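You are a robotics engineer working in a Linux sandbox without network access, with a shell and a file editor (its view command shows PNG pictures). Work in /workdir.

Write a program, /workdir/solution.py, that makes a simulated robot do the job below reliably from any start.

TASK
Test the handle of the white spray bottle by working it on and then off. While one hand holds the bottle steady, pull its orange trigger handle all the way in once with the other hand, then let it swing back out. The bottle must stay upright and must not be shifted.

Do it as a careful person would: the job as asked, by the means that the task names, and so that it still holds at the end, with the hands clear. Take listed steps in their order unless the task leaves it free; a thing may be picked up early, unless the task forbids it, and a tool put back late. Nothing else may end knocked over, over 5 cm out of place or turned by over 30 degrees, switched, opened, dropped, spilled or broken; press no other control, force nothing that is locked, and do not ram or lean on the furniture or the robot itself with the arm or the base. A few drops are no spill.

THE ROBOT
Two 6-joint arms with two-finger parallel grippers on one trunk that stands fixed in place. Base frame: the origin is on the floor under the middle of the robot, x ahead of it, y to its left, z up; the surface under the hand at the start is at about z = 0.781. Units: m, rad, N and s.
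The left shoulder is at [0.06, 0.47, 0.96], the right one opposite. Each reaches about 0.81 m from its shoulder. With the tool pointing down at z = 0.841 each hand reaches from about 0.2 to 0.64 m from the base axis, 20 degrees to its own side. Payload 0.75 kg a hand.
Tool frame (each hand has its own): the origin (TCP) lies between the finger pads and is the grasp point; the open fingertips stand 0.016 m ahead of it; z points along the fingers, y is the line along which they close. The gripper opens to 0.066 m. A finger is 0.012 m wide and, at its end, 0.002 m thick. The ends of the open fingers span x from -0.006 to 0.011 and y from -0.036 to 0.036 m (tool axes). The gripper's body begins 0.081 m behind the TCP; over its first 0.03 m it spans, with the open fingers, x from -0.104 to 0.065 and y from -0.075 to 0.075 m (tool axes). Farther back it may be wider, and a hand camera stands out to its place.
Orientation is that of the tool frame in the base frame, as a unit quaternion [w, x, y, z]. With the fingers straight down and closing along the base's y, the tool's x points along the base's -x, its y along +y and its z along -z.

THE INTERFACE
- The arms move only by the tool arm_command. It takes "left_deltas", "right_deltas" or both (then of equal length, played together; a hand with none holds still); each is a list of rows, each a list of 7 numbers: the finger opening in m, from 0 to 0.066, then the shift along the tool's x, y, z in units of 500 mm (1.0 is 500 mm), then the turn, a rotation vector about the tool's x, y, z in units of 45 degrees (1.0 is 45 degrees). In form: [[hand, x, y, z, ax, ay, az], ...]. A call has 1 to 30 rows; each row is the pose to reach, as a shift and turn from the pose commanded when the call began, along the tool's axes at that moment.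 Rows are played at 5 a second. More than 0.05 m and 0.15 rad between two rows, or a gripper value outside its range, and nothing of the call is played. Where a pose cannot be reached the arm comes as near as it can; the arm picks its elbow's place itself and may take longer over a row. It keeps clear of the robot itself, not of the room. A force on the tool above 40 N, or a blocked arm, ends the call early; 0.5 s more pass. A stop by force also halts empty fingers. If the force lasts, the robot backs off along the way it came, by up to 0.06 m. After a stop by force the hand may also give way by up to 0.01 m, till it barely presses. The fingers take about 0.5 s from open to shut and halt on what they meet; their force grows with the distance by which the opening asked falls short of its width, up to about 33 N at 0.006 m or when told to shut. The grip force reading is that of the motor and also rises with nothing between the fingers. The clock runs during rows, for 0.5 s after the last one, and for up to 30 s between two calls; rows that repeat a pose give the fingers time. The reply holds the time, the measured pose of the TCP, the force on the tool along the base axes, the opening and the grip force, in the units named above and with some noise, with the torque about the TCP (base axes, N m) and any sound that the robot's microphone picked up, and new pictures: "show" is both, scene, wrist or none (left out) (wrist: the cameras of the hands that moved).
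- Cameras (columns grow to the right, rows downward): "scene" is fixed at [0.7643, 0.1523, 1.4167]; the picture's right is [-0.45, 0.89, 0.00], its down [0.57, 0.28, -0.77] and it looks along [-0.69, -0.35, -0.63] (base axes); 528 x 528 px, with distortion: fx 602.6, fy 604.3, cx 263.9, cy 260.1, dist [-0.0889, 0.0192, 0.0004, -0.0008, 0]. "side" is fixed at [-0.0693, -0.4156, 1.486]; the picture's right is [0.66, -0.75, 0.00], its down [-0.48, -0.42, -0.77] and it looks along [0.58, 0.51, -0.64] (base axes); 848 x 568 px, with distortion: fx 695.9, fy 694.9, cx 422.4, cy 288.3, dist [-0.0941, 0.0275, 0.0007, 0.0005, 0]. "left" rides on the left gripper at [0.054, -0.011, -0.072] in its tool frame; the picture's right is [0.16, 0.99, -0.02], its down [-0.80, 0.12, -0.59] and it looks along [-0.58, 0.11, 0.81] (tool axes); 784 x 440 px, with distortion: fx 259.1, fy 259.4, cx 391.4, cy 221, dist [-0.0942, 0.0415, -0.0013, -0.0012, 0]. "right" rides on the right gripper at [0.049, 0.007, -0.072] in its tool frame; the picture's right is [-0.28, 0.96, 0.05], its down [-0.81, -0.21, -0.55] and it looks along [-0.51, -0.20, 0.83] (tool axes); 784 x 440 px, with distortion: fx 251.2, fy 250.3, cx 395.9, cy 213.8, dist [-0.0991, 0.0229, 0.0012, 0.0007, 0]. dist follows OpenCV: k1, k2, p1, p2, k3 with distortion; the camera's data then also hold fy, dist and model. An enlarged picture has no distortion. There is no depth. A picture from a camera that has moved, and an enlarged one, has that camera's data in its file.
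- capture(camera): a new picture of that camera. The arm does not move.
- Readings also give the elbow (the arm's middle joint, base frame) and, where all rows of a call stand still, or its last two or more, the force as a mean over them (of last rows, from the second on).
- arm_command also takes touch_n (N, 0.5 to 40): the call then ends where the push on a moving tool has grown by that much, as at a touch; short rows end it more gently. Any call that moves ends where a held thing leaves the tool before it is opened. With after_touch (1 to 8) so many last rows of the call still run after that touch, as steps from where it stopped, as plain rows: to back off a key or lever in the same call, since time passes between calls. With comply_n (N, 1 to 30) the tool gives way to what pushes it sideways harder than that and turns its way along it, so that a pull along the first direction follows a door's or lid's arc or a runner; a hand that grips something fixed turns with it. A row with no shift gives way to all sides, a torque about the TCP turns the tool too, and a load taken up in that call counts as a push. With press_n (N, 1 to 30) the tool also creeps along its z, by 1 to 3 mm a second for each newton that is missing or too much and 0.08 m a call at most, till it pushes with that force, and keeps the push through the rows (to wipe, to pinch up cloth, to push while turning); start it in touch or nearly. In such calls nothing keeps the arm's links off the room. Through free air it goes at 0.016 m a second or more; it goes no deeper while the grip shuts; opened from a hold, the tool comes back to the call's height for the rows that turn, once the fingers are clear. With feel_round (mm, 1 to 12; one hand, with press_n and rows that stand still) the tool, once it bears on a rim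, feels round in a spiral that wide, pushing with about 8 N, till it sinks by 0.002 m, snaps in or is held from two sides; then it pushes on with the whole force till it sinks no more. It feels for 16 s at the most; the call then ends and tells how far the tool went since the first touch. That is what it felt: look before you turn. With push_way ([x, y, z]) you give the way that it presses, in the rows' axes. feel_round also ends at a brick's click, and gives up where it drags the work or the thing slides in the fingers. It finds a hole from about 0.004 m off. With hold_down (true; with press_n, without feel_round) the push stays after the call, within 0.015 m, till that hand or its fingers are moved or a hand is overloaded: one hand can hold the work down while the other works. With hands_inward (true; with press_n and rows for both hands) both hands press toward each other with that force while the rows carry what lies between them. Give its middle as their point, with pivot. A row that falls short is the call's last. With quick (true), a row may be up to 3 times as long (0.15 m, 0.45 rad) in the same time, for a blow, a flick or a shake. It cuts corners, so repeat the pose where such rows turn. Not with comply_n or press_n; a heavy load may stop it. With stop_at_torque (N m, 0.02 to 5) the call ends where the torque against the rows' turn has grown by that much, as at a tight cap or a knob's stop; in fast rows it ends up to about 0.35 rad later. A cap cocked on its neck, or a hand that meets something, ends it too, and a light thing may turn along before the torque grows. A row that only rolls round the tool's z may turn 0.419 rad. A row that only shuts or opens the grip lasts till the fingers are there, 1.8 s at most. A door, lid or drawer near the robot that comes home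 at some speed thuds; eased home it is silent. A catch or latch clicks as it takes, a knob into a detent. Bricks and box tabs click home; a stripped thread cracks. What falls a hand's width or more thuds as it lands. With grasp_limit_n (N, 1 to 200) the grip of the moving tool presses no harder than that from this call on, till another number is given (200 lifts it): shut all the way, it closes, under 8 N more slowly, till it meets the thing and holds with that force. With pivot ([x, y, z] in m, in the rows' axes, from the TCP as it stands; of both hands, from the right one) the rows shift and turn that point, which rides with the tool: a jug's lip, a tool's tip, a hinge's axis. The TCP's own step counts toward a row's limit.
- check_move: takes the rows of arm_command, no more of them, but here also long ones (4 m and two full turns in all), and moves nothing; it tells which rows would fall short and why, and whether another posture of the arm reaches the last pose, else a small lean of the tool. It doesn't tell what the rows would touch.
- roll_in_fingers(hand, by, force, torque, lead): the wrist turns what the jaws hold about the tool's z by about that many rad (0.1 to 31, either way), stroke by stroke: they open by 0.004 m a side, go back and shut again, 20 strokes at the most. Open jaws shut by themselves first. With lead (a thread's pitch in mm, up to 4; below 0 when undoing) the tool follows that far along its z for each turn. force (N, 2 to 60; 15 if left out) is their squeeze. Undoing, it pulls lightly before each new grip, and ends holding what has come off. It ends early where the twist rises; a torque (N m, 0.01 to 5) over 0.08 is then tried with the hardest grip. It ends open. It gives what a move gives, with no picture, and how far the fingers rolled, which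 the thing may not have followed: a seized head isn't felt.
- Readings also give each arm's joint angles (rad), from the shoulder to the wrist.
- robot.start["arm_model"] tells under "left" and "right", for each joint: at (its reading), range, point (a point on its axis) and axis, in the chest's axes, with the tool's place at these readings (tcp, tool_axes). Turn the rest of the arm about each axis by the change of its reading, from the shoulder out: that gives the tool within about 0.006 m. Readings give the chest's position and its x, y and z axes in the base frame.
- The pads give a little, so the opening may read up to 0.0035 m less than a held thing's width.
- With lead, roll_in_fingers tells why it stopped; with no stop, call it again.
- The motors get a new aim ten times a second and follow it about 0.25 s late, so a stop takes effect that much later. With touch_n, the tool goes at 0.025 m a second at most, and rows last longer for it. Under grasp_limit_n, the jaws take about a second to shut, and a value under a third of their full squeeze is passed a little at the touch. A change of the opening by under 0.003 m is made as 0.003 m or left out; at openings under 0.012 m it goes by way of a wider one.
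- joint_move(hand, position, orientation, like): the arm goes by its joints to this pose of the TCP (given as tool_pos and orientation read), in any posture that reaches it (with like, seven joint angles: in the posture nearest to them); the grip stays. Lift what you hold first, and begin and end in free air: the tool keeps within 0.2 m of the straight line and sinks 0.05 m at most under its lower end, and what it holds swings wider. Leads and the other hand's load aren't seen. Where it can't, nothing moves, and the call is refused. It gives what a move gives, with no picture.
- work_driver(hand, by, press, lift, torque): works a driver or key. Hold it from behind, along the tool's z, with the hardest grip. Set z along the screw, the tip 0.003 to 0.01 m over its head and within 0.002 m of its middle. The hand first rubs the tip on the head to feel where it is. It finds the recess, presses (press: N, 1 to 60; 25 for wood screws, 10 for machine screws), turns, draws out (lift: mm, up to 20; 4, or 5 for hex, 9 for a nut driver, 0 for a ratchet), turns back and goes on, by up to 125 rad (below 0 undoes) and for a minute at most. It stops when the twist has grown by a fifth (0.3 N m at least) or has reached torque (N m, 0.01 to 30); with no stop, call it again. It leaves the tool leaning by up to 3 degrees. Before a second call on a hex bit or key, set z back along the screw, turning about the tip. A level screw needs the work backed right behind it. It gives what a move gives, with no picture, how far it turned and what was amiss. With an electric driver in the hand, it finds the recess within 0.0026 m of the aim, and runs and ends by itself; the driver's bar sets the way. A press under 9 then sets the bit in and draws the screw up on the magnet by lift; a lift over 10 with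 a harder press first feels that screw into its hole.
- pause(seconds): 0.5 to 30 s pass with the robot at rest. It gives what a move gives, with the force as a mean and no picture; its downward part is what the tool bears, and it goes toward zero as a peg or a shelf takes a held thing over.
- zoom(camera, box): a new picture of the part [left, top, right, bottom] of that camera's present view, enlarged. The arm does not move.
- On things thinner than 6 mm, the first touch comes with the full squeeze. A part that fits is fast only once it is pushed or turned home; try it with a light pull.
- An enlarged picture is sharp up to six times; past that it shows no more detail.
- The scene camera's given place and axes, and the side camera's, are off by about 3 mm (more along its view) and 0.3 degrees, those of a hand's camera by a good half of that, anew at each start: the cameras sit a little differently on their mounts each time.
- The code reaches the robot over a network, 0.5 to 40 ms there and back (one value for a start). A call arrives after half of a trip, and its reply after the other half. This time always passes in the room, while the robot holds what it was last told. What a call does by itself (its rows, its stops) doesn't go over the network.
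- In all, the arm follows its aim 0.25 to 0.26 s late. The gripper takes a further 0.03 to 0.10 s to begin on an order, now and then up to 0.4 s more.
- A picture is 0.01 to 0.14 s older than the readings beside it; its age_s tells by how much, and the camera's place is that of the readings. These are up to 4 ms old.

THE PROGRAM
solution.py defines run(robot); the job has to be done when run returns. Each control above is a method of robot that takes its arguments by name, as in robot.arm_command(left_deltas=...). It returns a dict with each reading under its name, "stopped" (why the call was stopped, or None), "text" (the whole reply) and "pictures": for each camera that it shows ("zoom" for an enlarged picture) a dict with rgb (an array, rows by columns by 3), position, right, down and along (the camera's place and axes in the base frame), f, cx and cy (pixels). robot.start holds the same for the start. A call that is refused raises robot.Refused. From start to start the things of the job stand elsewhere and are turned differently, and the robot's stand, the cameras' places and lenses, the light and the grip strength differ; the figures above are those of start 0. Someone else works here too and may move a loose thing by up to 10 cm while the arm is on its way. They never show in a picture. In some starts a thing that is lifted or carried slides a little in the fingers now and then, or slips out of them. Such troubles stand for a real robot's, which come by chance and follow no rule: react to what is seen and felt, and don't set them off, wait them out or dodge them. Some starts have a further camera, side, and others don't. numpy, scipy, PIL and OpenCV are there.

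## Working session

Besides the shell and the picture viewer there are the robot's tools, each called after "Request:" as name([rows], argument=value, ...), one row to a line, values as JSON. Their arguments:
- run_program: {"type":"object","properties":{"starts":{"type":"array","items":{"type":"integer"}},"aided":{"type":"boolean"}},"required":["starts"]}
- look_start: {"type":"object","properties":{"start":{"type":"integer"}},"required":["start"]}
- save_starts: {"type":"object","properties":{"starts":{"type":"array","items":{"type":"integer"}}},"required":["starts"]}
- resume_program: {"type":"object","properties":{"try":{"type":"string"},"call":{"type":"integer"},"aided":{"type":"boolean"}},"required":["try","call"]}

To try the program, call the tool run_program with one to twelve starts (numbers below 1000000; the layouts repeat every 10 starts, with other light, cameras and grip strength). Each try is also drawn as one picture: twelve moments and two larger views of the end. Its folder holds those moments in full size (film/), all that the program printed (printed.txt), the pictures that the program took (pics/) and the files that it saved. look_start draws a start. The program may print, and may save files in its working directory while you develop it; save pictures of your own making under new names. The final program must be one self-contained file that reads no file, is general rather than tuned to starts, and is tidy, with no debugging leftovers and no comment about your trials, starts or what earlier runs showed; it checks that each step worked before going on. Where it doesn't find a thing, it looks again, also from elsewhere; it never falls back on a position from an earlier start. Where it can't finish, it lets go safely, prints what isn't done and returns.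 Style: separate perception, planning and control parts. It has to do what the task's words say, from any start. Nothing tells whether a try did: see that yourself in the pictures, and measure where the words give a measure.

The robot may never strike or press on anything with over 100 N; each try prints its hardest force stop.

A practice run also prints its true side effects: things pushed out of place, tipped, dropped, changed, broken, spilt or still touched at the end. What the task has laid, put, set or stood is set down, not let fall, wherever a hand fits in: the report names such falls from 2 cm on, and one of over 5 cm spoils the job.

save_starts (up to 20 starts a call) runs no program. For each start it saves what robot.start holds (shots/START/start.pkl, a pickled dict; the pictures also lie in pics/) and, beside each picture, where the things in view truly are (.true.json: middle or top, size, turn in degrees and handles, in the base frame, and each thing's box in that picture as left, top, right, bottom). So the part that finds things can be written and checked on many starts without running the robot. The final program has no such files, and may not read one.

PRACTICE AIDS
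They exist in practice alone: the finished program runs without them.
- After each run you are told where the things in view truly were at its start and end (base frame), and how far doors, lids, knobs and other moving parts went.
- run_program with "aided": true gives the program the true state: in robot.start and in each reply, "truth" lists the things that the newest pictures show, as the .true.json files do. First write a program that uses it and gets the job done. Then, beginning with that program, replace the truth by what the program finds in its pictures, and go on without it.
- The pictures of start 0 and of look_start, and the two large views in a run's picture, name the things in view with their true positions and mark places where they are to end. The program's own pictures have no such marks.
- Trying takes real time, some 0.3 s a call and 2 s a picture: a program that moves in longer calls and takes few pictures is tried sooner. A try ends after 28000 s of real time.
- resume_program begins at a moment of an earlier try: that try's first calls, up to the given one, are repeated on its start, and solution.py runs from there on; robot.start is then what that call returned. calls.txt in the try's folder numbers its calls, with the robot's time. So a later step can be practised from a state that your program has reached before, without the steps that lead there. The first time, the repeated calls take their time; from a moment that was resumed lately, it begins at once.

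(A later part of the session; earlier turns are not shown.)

View /workdir/runs/013_start54633/film.png

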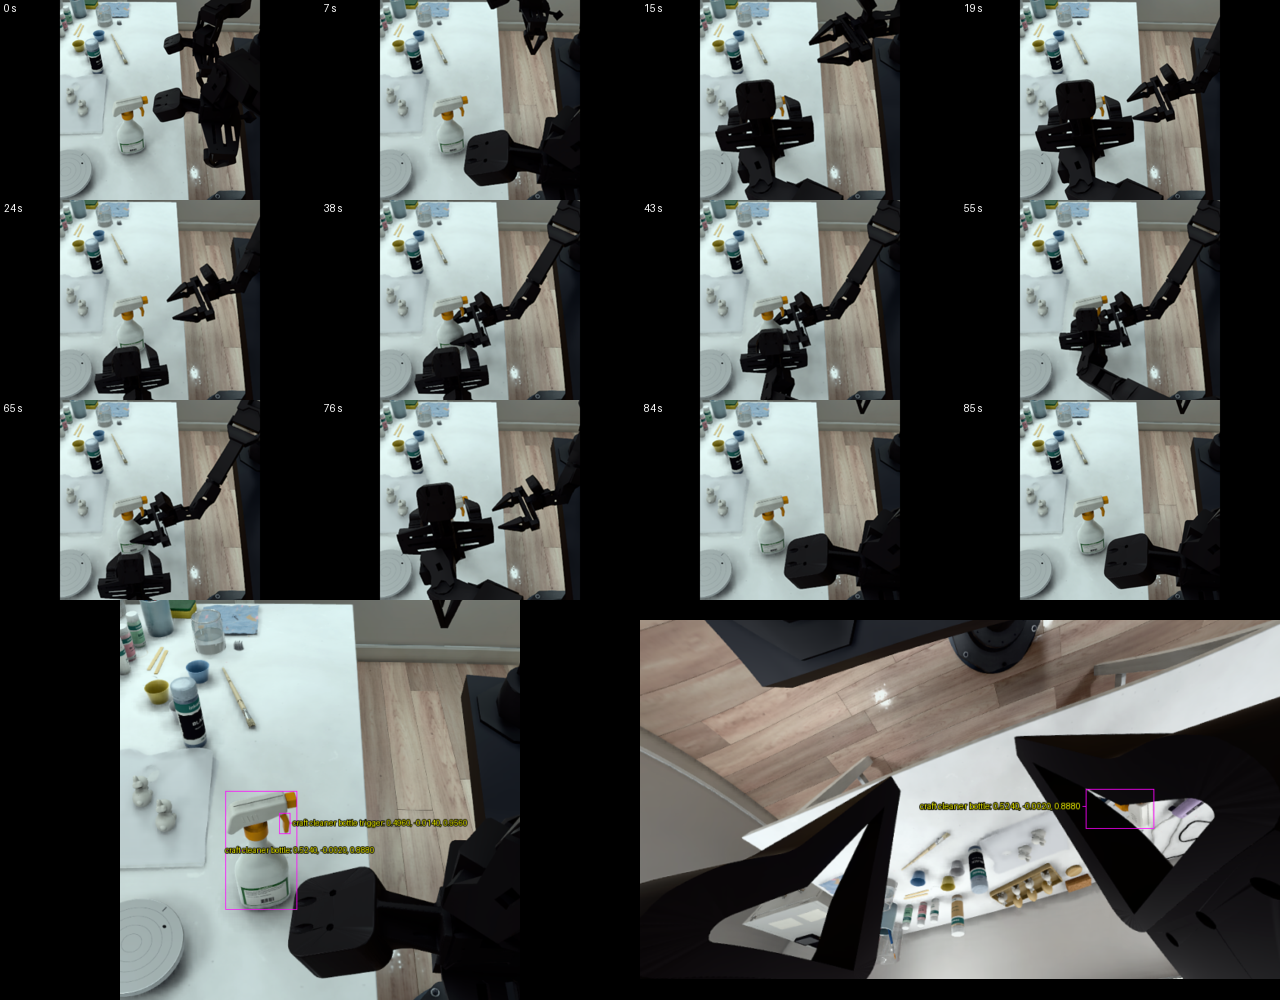

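Request:
run_program(starts=[311570,422681,533792,644803,755914,866025,977136,188247,299358,300469,612343,723457], aided=false)

```text
start 311570: the program ran to its end; ended at 80 s after 42 calls; force stops 0; side effects: none; picture: runs/014_start311570/film.png
truly, at the start (base frame, m): craft cleaner bottle middle [0.365, -0.027, 0.893], turned -87.0 degrees; craft cleaner bottle trigger middle [0.364, 0.004, 0.961], turned to -0.0 degrees (shut 0.0, open 20.0); banding wheel plate middle [0.66, 0.091, 0.821], turned to 0.0 degrees (shut 0.0, open 360.0); bunny figurine middle [0.578, -0.246, 0.811], turned 87.0 degrees; banding wheel middle [0.66, 0.091, 0.798], turned -47.0 degrees; craft dryer middle [0.642, 0.268, 0.81], turned -138.0 degrees; large paint bottle cap middle [0.555, -0.471, 0.92], turned -115.0 degrees; craft dryer switch middle [0.683, 0.283, 0.829], slid to 0.0 (shut 0.0, open 0.012); lower palette sheet middle [0.613, -0.285, 0.781], its own corners [[0.498, -0.144, 0.783], [0.498, -0.409, 0.781], [0.722, -0.421, 0.781], [0.728, -0.141, 0.787]], 100% lying open; upper palette sheet middle [0.617, -0.292, 0.782], its own corners [[0.497, -0.15, 0.783], [0.514, -0.434, 0.787], [0.728, -0.435, 0.786], [0.726, -0.143, 0.787]], 100% lying open; bunny figurine middle [0.635, -0.308, 0.811], turned 88.0 degrees
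truly, at the end (base frame, m): craft cleaner bottle middle [0.363, -0.027, 0.893], turned -87.0 degrees; craft cleaner bottle trigger middle [0.362, 0.004, 0.961], turned to -0.0 degrees (shut 0.0, open 20.0); bunny figurine middle [0.578, -0.246, 0.811], turned 87.0 degrees; lower palette sheet middle [0.613, -0.285, 0.781], its own corners [[0.498, -0.144, 0.783], [0.498, -0.409, 0.781], [0.722, -0.421, 0.781], [0.728, -0.141, 0.787]], 100% lying open; upper palette sheet middle [0.617, -0.292, 0.782], its own corners [[0.497, -0.15, 0.783], [0.514, -0.434, 0.787], [0.728, -0.435, 0.786], [0.726, -0.143, 0.787]], 100% lying open; bunny figurine middle [0.635, -0.308, 0.811], turned 88.0 degrees
truly, parts that move: craft cleaner bottle trigger turns from 0 (shut) to 20 (open) degrees: -0 at the start, -0 to 20 on the way, -0 at the end; banding wheel plate turns from 0 (shut) to 360 (open) degrees: 0 at the start, 0 to 0 on the way, 0 at the end; craft dryer switch slides from 0 (shut) to 12 (open) mm: 0 at the start, 0 to 0 on the way, 0 at the end
Done: the trigger was pulled in once and has swung back out.

start 422681: the program ran to its end; ended at 82 s after 41 calls; force stops 0; side effects: none; picture: runs/014_start422681/film.png
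truly, at the start (base frame, m): craft cleaner bottle middle [0.498, -0.012, 0.886], turned -88.0 degrees; craft cleaner bottle trigger middle [0.497, 0.018, 0.954], turned to -0.0 degrees (shut 0.0, open 20.0); bunny figurine middle [0.652, -0.158, 0.804], turned 95.0 degrees; banding wheel plate middle [0.674, 0.125, 0.814], turned to 0.0 degrees (shut 0.0, open 360.0); large paint bottle cap middle [0.661, -0.384, 0.913], turned -107.0 degrees; banding wheel middle [0.674, 0.125, 0.791], turned -115.0 degrees; lower palette sheet middle [0.692, -0.192, 0.774], its own corners [[0.558, -0.069, 0.777], [0.596, -0.331, 0.775], [0.819, -0.311, 0.774], [0.785, -0.033, 0.78]], 100% lying open; upper palette sheet middle [0.697, -0.198, 0.775], its own corners [[0.557, -0.075, 0.777], [0.615, -0.354, 0.78], [0.827, -0.324, 0.779], [0.784, -0.035, 0.781]], 100% lying open; large paint bottle middle [0.661, -0.384, 0.845], turned -107.0 degrees
truly, at the end (base frame, m): craft cleaner bottle middle [0.499, -0.012, 0.886], turned -88.0 degrees; craft cleaner bottle trigger middle [0.497, 0.019, 0.954], turned to -0.0 degrees (shut 0.0, open 20.0); large paint bottle cap middle [0.661, -0.384, 0.913], turned -107.0 degrees; bunny figurine middle [0.652, -0.158, 0.804], turned 95.0 degrees; large paint bottle middle [0.661, -0.384, 0.845], turned -107.0 degrees; bunny figurine middle [0.717, -0.212, 0.804], turned 96.0 degrees; lower palette sheet middle [0.692, -0.192, 0.774], its own corners [[0.558, -0.069, 0.777], [0.596, -0.331, 0.775], [0.819, -0.311, 0.774], [0.785, -0.033, 0.78]], 100% lying open; upper palette sheet middle [0.697, -0.198, 0.775], its own corners [[0.557, -0.075, 0.777], [0.615, -0.354, 0.78], [0.827, -0.324, 0.779], [0.784, -0.035, 0.781]], 100%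 lying open; banding wheel plate middle [0.674, 0.125, 0.814], turned to 0.0 degrees (shut 0.0, open 360.0)
truly, parts that move: craft cleaner bottle trigger turns from 0 (shut) to 20 (open) degrees: -0 at the start, -0 to 20 on the way, -0 at the end; banding wheel plate turns from 0 (shut) to 360 (open) degrees: 0 at the start, 0 to 0 on the way, 0 at the end; craft dryer switch slides from 0 (shut) to 12 (open) mm: 0 at the start, 0 to 0 on the way, 0 at the end
Done: the trigger was pulled in once and has swung back out.

start 533792: the program ran to its end; ended at 77 s after 42 calls; force stops 0; side effects: none; picture: runs/014_start533792/film.png
truly, at the start (base frame, m): craft cleaner bottle middle [0.556, -0.014, 0.898], turned 133.0 degrees; craft cleaner bottle trigger middle [0.578, -0.037, 0.966], turned to -0.0 degrees (shut 0.0, open 20.0); banding wheel plate middle [0.647, 0.076, 0.826], turned to 0.0 degrees (shut 0.0, open 360.0); banding wheel middle [0.647, 0.076, 0.802], turned -34.0 degrees
truly, at the end (base frame, m): craft cleaner bottle middle [0.557, -0.014, 0.898], turned 134.0 degrees; craft cleaner bottle trigger middle [0.578, -0.036, 0.966], turned to -0.0 degrees (shut 0.0, open 20.0); banding wheel plate middle [0.647, 0.076, 0.826], turned to 0.0 degrees (shut 0.0, open 360.0); banding wheel middle [0.647, 0.076, 0.802], turned -34.0 degrees; bunny figurine middle [0.685, -0.236, 0.816], turned 94.0 degrees; craft dryer middle [0.69, 0.282, 0.814], turned -131.0 degrees
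truly, parts that move: craft cleaner bottle trigger turns from 0 (shut) to 20 (open) degrees: -0 at the start, -0 to 20 on the way, -0 at the end; banding wheel plate turns from 0 (shut) to 360 (open) degrees: 0 at the start, 0 to 0 on the way, 0 at the end; craft dryer switch slides from 0 (shut) to 12 (open) mm: 0 at the start, 0 to 0 on the way, 0 at the end; glue gun trigger turns from 0 (shut) to 22 (open) degrees: -0 at the start, -0 to -0 on the way, -0 at the end; glue gun switch slides from 0 (shut) to 10 (open) mm: 0 at the start, 0 to 0 on the way, 0 at the end
Done: the trigger was pulled in once and has swung back out.

start 644803: the program ran to its end; ended at 77 s after 41 calls; force stops 0; side effects: none; picture: runs/014_start644803/film.png
truly, at the start (base frame, m): craft cleaner bottle middle [0.526, -0.002, 0.888], turned 22.0 degrees; craft cleaner bottle trigger middle [0.497, -0.014, 0.956], turned to -0.0 degrees (shut 0.0, open 20.0); banding wheel plate middle [0.698, 0.135, 0.816], turned to 0.0 degrees (shut 0.0, open 360.0); banding wheel middle [0.698, 0.135, 0.793], turned -116.0 degrees
truly, at the end (base frame, m): craft cleaner bottle middle [0.525, -0.003, 0.888], turned 23.0 degrees; craft cleaner bottle trigger middle [0.497, -0.015, 0.956], turned to -0.0 degrees (shut 0.0, open 20.0); banding wheel plate middle [0.698, 0.135, 0.816], turned to 0.0 degrees (shut 0.0, open 360.0); banding wheel middle [0.698, 0.135, 0.793], turned -116.0 degrees
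truly, parts that move: craft cleaner bottle trigger turns from 0 (shut) to 20 (open) degrees: -0 at the start, -0 to 20 on the way, -0 at the end; banding wheel plate turns from 0 (shut) to 360 (open) degrees: 0 at the start, 0 to 0 on the way, 0 at the end; craft dryer switch slides from 0 (shut) to 12 (open) mm: 0 at the start, 0 to 0 on the way, 0 at the end
Done: the trigger was pulled in once and has swung back out.

start 755914: the program ran to its end; ended at 77 s after 41 calls; force stops 0; side effects: none; picture: runs/014_start755914/film.png
truly, at the start (base frame, m): craft cleaner bottle middle [0.549, 0.005, 0.885], turned -150.0 degrees; craft cleaner bottle trigger middle [0.575, 0.02, 0.953], turned to -0.0 degrees (shut 0.0, open 20.0); banding wheel plate middle [0.694, 0.123, 0.813], turned to 0.0 degrees (shut 0.0, open 360.0); banding wheel middle [0.694, 0.123, 0.789], turned -127.0 degrees
truly, at the end (base frame, m): craft cleaner bottle middle [0.549, 0.005, 0.885], turned -150.0 degrees; craft cleaner bottle trigger middle [0.575, 0.021, 0.953], turned to -0.0 degrees (shut 0.0, open 20.0); banding wheel plate middle [0.694, 0.123, 0.813], turned to 0.0 degrees (shut 0.0, open 360.0)
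truly, parts that move: craft cleaner bottle trigger turns from 0 (shut) to 20 (open) degrees: -0 at the start, -0 to 20 on the way, -0 at the end; banding wheel plate turns from 0 (shut) to 360 (open) degrees: 0 at the start, 0 to 0 on the way, 0 at the end; craft dryer switch slides from 0 (shut) to 12 (open) mm: 0 at the start, 0 to 0 on the way, 0 at the end
Done: the trigger was pulled in once and has swung back out.

start 866025: the program ran to its end; ended at 80 s after 41 calls; force stops 0; side effects: none; picture: runs/014_start866025/film.png
truly, at the start (base frame, m): craft cleaner bottle middle [0.47, 0.009, 0.897], turned -13.0 degrees; craft cleaner bottle trigger middle [0.44, 0.017, 0.965], turned to -0.0 degrees (shut 0.0, open 20.0); banding wheel plate middle [0.655, 0.272, 0.825], turned to 0.0 degrees (shut 0.0, open 360.0); banding wheel middle [0.655, 0.272, 0.801], turned -73.0 degrees
truly, at the end (base frame, m): craft cleaner bottle middle [0.47, 0.01, 0.897], turned -14.0 degrees; craft cleaner bottle trigger middle [0.44, 0.018, 0.965], turned to -0.0 degrees (shut 0.0, open 20.0); large paint bottle cap middle [0.643, -0.328, 0.923], turned -107.0 degrees; bunny figurine middle [0.635, -0.102, 0.814], turned 95.0 degrees; large paint bottle middle [0.643, -0.328, 0.856], turned -107.0 degrees; bunny figurine middle [0.7, -0.155, 0.814], turned 96.0 degrees; lower palette sheet middle [0.675, -0.136, 0.785], its own corners [[0.541, -0.012, 0.787], [0.579, -0.274, 0.785], [0.802, -0.255, 0.785], [0.769, 0.023, 0.791]], 100% lying open; upper palette sheet middle [0.68, -0.142, 0.786], its own corners [[0.541, -0.018, 0.787], [0.598, -0.297, 0.791], [0.81, -0.268, 0.79], [0.767, 0.021, 0.791]], 100% lying open
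truly, parts that move: craft cleaner bottle trigger turns from 0 (shut) to 20 (open) degrees: -0 at the start, -0 to 20 on the way, -0 at the end; banding wheel plate turns from 0 (shut) to 360 (open) degrees: 0 at the start, 0 to 0 on the way, 0 at the end
Done: the trigger was pulled in once and has swung back out.

start 977136: the program ran to its end; ended at 77 s after 41 calls; force stops 0; side effects: none; picture: runs/014_start977136/film.png
truly, at the start (base frame, m): craft cleaner bottle middle [0.366, -0.041, 0.885], turned 128.0 degrees; craft cleaner bottle trigger middle [0.385, -0.065, 0.953], turned to -0.0 degrees (shut 0.0, open 20.0); bunny figurine middle [0.605, -0.172, 0.803], turned 93.0 degrees; large paint bottle cap middle [0.602, -0.397, 0.912], turned -110.0 degrees; large paint bottle middle [0.602, -0.397, 0.844], turned -110.0 degrees; lower palette sheet middle [0.643, -0.207, 0.773], its own corners [[0.515, -0.077, 0.775], [0.54, -0.341, 0.773], [0.764, -0.333, 0.773], [0.745, -0.053, 0.779]], 100% lying open; upper palette sheet middle [0.647, -0.214, 0.774], its own corners [[0.515, -0.083, 0.775], [0.558, -0.365, 0.779], [0.771, -0.346, 0.778], [0.743, -0.055, 0.779]], 100% lying open; bunny figurine middle [0.667, -0.228, 0.803], turned 93.0 degrees
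truly, at the end (base frame, m): craft cleaner bottle middle [0.365, -0.043, 0.885], turned 128.0 degrees; craft cleaner bottle trigger middle [0.384, -0.067, 0.953], turned to -0.0 degrees (shut 0.0, open 20.0)
truly, parts that move: craft cleaner bottle trigger turns from 0 (shut) to 20 (open) degrees: -0 at the start, -0 to 20 on the way, -0 at the end; banding wheel plate turns from 0 (shut) to 360 (open) degrees: 0 at the start, 0 to 0 on the way, 0 at the end
Done: the trigger was pulled in once and has swung back out.

start 188247: the program ran to its end; ended at 82 s after 42 calls; force stops 0; side effects: none; picture: runs/014_start188247/film.png
truly, at the start (base frame, m): craft cleaner bottle middle [0.529, 0.005, 0.891], turned 93.0 degrees; craft cleaner bottle trigger middle [0.531, -0.026, 0.958], turned to -0.0 degrees (shut 0.0, open 20.0); bunny figurine middle [0.651, -0.181, 0.808], turned 96.0 degrees; lower palette sheet middle [0.691, -0.215, 0.779], its own corners [[0.556, -0.092, 0.781], [0.595, -0.354, 0.779], [0.818, -0.334, 0.778], [0.784, -0.056, 0.785]], 100% lying open; upper palette sheet middle [0.695, -0.221, 0.78], its own corners [[0.556, -0.098, 0.781], [0.614, -0.377, 0.785], [0.826, -0.347, 0.784], [0.782, -0.057, 0.785]], 100% lying open; large paint bottle cap middle [0.66, -0.407, 0.917], turned -107.0 degrees; bunny figurine middle [0.715, -0.234, 0.808], turned 97.0 degrees; banding wheel plate middle [0.646, 0.104, 0.819], turned to 0.0 degrees (shut 0.0, open 360.0); large paint bottle middle [0.66, -0.407, 0.85], turned -107.0 degrees; banding wheel middle [0.646, 0.104, 0.795], turned -94.0 degrees
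truly, at the end (base frame, m): craft cleaner bottle middle [0.528, 0.004, 0.891], turned 93.0 degrees; craft cleaner bottle trigger middle [0.529, -0.027, 0.958], turned to -0.0 degrees (shut 0.0, open 20.0); banding wheel plate middle [0.646, 0.104, 0.819], turned to 0.0 degrees (shut 0.0, open 360.0); banding wheel middle [0.646, 0.104, 0.795], turned -94.0 degrees; bunny figurine middle [0.651, -0.181, 0.808], turned 96.0 degrees; glue gun switch middle [0.92, 0.191, 0.908], slid to 0.0 (shut 0.0, open 0.01); round wooden base middle [0.822, 0.067, 0.784], turned -88.0 degrees
truly, parts that move: craft cleaner bottle trigger turns from 0 (shut) to 20 (open) degrees: -0 at the start, -0 to 20 on the way, -0 at the end; banding wheel plate turns from 0 (shut) to 360 (open) degrees: 0 at the start, 0 to 0 on the way, 0 at the end; craft dryer switch slides from 0 (shut) to 12 (open) mm: 0 at the start, 0 to 0 on the way, 0 at the end; glue gun trigger turns from 0 (shut) to 22 (open) degrees: -0 at the start, -0 to -0 on the way, -0 at the end; glue gun switch slides from 0 (shut) to 10 (open) mm: 0 at the start, 0 to 0 on the way, 0 at the end
Done: the trigger was pulled in once and has swung back out.

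start 299358: the program ran to its end; ended at 75 s after 41 calls; force stops 0; side effects: none; picture: runs/014_start299358/film.png
truly, at the start (base frame, m): craft cleaner bottle middle [0.493, -0.018, 0.883], turned 57.0 degrees; craft cleaner bottle trigger middle [0.476, -0.044, 0.951], turned to -0.0 degrees (shut 0.0, open 20.0)
truly, at the end (base frame, m): craft cleaner bottle middle [0.492, -0.019, 0.883], turned 58.0 degrees; craft cleaner bottle trigger middle [0.475, -0.045, 0.951], turned to -0.0 degrees (shut 0.0, open 20.0)
truly, parts that move: craft cleaner bottle trigger turns from 0 (shut) to 20 (open) degrees: -0 at the start, -0 to 20 on the way, -0 at the end; banding wheel plate turns from 0 (shut) to 360 (open) degrees: 0 at the start, 0 to 0 on the way, 0 at the end
Done: the trigger was pulled in once and has swung back out.

start 300469: the program ran to its end; ended at 78 s after 43 calls; force stops 0; side effects: none; picture: runs/014_start300469/film.png
truly, at the start (base frame, m): craft cleaner bottle middle [0.49, -0.011, 0.893], turned 70.0 degrees; craft cleaner bottle trigger middle [0.479, -0.039, 0.961], turned to -0.0 degrees (shut 0.0, open 20.0); banding wheel plate middle [0.599, 0.152, 0.821], turned to 0.0 degrees (shut 0.0, open 360.0); banding wheel middle [0.599, 0.152, 0.798], turned -98.0 degrees; large paint bottle cap middle [0.589, -0.399, 0.92], turned -118.0 degrees; bunny figurine middle [0.623, -0.176, 0.811], turned 85.0 degrees; large paint bottle middle [0.589, -0.399, 0.852], turned -118.0 degrees; lower palette sheet middle [0.656, -0.216, 0.781], its own corners [[0.547, -0.07, 0.784], [0.536, -0.335, 0.782], [0.758, -0.357, 0.781], [0.777, -0.077, 0.787]], 100%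 lying open; upper palette sheet middle [0.659, -0.224, 0.782], its own corners [[0.545, -0.076, 0.783], [0.55, -0.361, 0.787], [0.764, -0.371, 0.786], [0.775, -0.079, 0.788]], 100% lying open; bunny figurine middle [0.676, -0.24, 0.811], turned 86.0 degrees
truly, at the end (base frame, m): craft cleaner bottle middle [0.489, -0.012, 0.893], turned 71.0 degrees; craft cleaner bottle trigger middle [0.478, -0.041, 0.961], turned to -0.0 degrees (shut 0.0, open 20.0); large paint bottle cap middle [0.589, -0.399, 0.92], turned -118.0 degrees; bunny figurine middle [0.623, -0.176, 0.811], turned 85.0 degrees; banding wheel plate middle [0.599, 0.152, 0.821], turned to 0.0 degrees (shut 0.0, open 360.0); large paint bottle middle [0.589, -0.399, 0.852], turned -118.0 degrees; lower palette sheet middle [0.656, -0.216, 0.781], its own corners [[0.547, -0.07, 0.784], [0.536, -0.335, 0.782], [0.758, -0.357, 0.781], [0.777, -0.077, 0.787]], 100% lying open; bunny figurine middle [0.676, -0.24, 0.811], turned 86.0 degrees; upper palette sheet middle [0.659, -0.224, 0.782], its own corners [[0.545, -0.076, 0.783], [0.55, -0.361, 0.787], [0.764, -0.371, 0.786], [0.775, -0.079, 0.788]], 100% lying open; banding wheel middle [0.599, 0.152, 0.798], turned -98.0 degrees
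truly, parts that move: craft cleaner bottle trigger turns from 0 (shut) to 20 (open) degrees: -0 at the start, -0 to 20 on the way, -0 at the end; banding wheel plate turns from 0 (shut) to 360 (open) degrees: 0 at the start, 0 to 0 on the way, 0 at the end; craft dryer switch slides from 0 (shut) to 12 (open) mm: 0 at the start, 0 to 0 on the way, 0 at the end
Done: the trigger was pulled in once and has swung back out.

start 612343: the program ran to its end; ended at 77 s after 41 calls; force stops 0; side effects: none; picture: runs/014_start612343/film.png
truly, at the start (base frame, m): craft cleaner bottle middle [0.526, -0.002, 0.888], turned 22.0 degrees; craft cleaner bottle trigger middle [0.497, -0.014, 0.956], turned to -0.0 degrees (shut 0.0, open 20.0)
truly, at the end (base frame, m): craft cleaner bottle middle [0.525, -0.002, 0.888], turned 23.0 degrees; craft cleaner bottle trigger middle [0.496, -0.014, 0.956], turned to -0.0 degrees (shut 0.0, open 20.0); banding wheel plate middle [0.698, 0.135, 0.816], turned to 0.0 degrees (shut 0.0, open 360.0); banding wheel middle [0.698, 0.135, 0.793], turned -116.0 degrees
truly, parts that move: craft cleaner bottle trigger turns from 0 (shut) to 20 (open) degrees: -0 at the start, -0 to 20 on the way, -0 at the end; banding wheel plate turns from 0 (shut) to 360 (open) degrees: 0 at the start, 0 to 0 on the way, 0 at the end; craft dryer switch slides from 0 (shut) to 12 (open) mm: 0 at the start, 0 to 0 on the way, 0 at the end
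Done: the trigger was pulled in once and has swung back out.

start 723457: the program ran to its end; ended at 82 s after 42 calls; force stops 0; side effects: none; picture: runs/014_start723457/film.png
truly, at the start (base frame, m): craft cleaner bottle middle [0.529, 0.004, 0.891], turned 93.0 degrees; craft cleaner bottle trigger middle [0.531, -0.026, 0.958], turned to -0.0 degrees (shut 0.0, open 20.0); banding wheel plate middle [0.646, 0.103, 0.819], turned to 0.0 degrees (shut 0.0, open 360.0); banding wheel middle [0.646, 0.103, 0.795], turned -94.0 degrees; bunny figurine middle [0.651, -0.181, 0.808], turned 96.0 degrees; craft dryer middle [0.64, 0.337, 0.807], turned -129.0 degrees; large paint bottle cap middle [0.66, -0.407, 0.917], turned -107.0 degrees; lower palette sheet middle [0.691, -0.215, 0.779], its own corners [[0.556, -0.092, 0.781], [0.595, -0.354, 0.779], [0.818, -0.334, 0.778], [0.784, -0.056, 0.785]], 100% lying open; craft dryer switch middle [0.678, 0.357, 0.827], slid to 0.0 (shut 0.0, open 0.012); upper palette sheet middle [0.695, -0.221, 0.78], its own corners [[0.556, -0.098, 0.781], [0.614, -0.377, 0.785], [0.826, -0.347, 0.784], [0.782, -0.058, 0.785]], 100% lying open
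truly, at the end (base frame, m): craft cleaner bottle middle [0.528, 0.004, 0.891], turned 93.0 degrees; craft cleaner bottle trigger middle [0.53, -0.027, 0.958], turned to -0.0 degrees (shut 0.0, open 20.0); banding wheel plate middle [0.646, 0.103, 0.819], turned to 0.0 degrees (shut 0.0, open 360.0); bunny figurine middle [0.651, -0.181, 0.808], turned 96.0 degrees
truly, parts that move: craft cleaner bottle trigger turns from 0 (shut) to 20 (open) degrees: -0 at the start, -0 to 20 on the way, -0 at the end; banding wheel plate turns from 0 (shut) to 360 (open) degrees: 0 at the start, 0 to 0 on the way, 0 at the end; craft dryer switch slides from 0 (shut) to 12 (open) mm: 0 at the start, 0 to 0 on the way, 0 at the end; glue gun trigger turns from 0 (shut) to 22 (open) degrees: -0 at the start, -0 to -0 on the way, -0 at the end; glue gun switch slides from 0 (shut) to 10 (open) mm: 0 at the start, 0 to 0 on the way, 0 at the end
Done: the trigger was pulled in once and has swung back out.
```

View /workdir/runs/014_start300469/film.png

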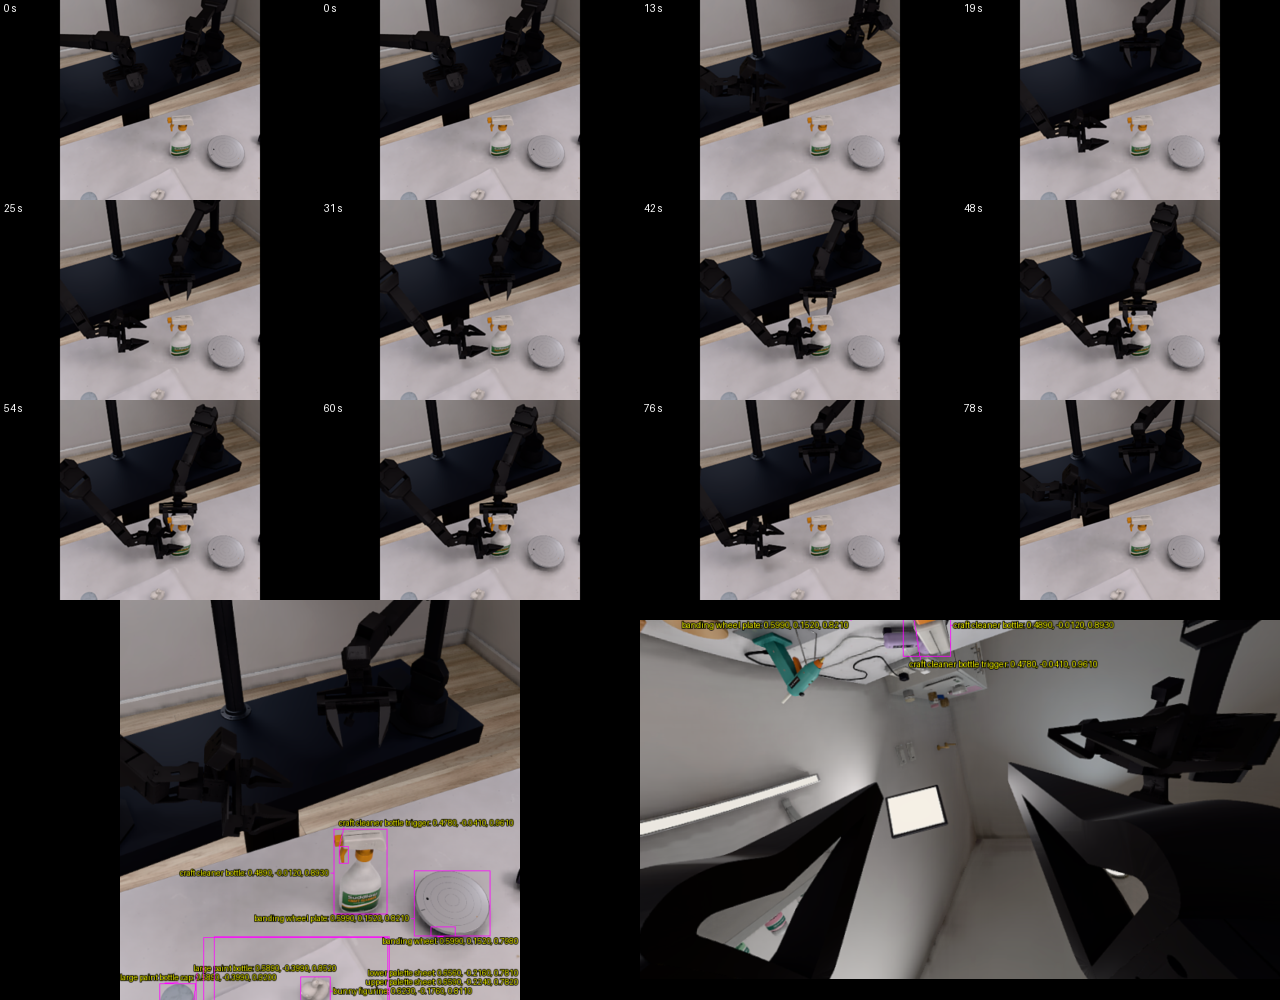

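```bash
cd /workdir && for d in runs/013_* runs/014_*; do cmp -s $d/solution.py solution.py && s=same || s=DIFF; echo "$d $s $(cat $d/printed.txt | tr '\n' ' ')"; done; grep -nE "open\(|truth|pickle|imwrite|\.save" solution.py; python -m pyflakes solution.py 2>&1 | head
```

```text
runs/013_start109188 same Done: the trigger was pulled in once and has swung back out. 
runs/013_start210299 same Done: the trigger was pulled in once and has swung back out. 
runs/013_start21300 same Done: the trigger was pulled in once and has swung back out. 
runs/013_start32411 same Done: the trigger was pulled in once and has swung back out. 
runs/013_start43522 same Done: the trigger was pulled in once and has swung back out. 
runs/013_start54633 same Done: the trigger was pulled in once and has swung back out. 
runs/013_start65744 same Done: the trigger was pulled in once and has swung back out. 
runs/013_start76855 same Done: the trigger was pulled in once and has swung back out. 
runs/013_start87966 same Done: the trigger was pulled in once and has swung back out. 
runs/013_start98077 same Done: the trigger was pulled in once and has swung back out. 
runs/014_start188247 same Done: the trigger was pulled in once and has swung back out. 
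runs/014_start299358 same Done: the trigger was pulled in once and has swung back out. 
runs/014_start300469 same Done: the trigger was pulled in once and has swung back out. 
runs/014_start311570 same Done: the trigger was pulled in once and has swung back out. 
runs/014_start422681 same Done: the trigger was pulled in once and has swung back out. 
runs/014_start533792 same Done: the trigger was pulled in once and has swung back out. 
runs/014_start612343 same Done: the trigger was pulled in once and has swung back out. 
runs/014_start644803 same Done: the trigger was pulled in once and has swung back out. 
runs/014_start723457 same Done: the trigger was pulled in once and has swung back out. 
runs/014_start755914 same Done: the trigger was pulled in once and has swung back out. 
runs/014_start866025 same Done: the trigger was pulled in once and has swung back out. 
runs/014_start977136 same Done: the trigger was pulled in once and has swung back out. 
python3.13: No module named pyflakes
```

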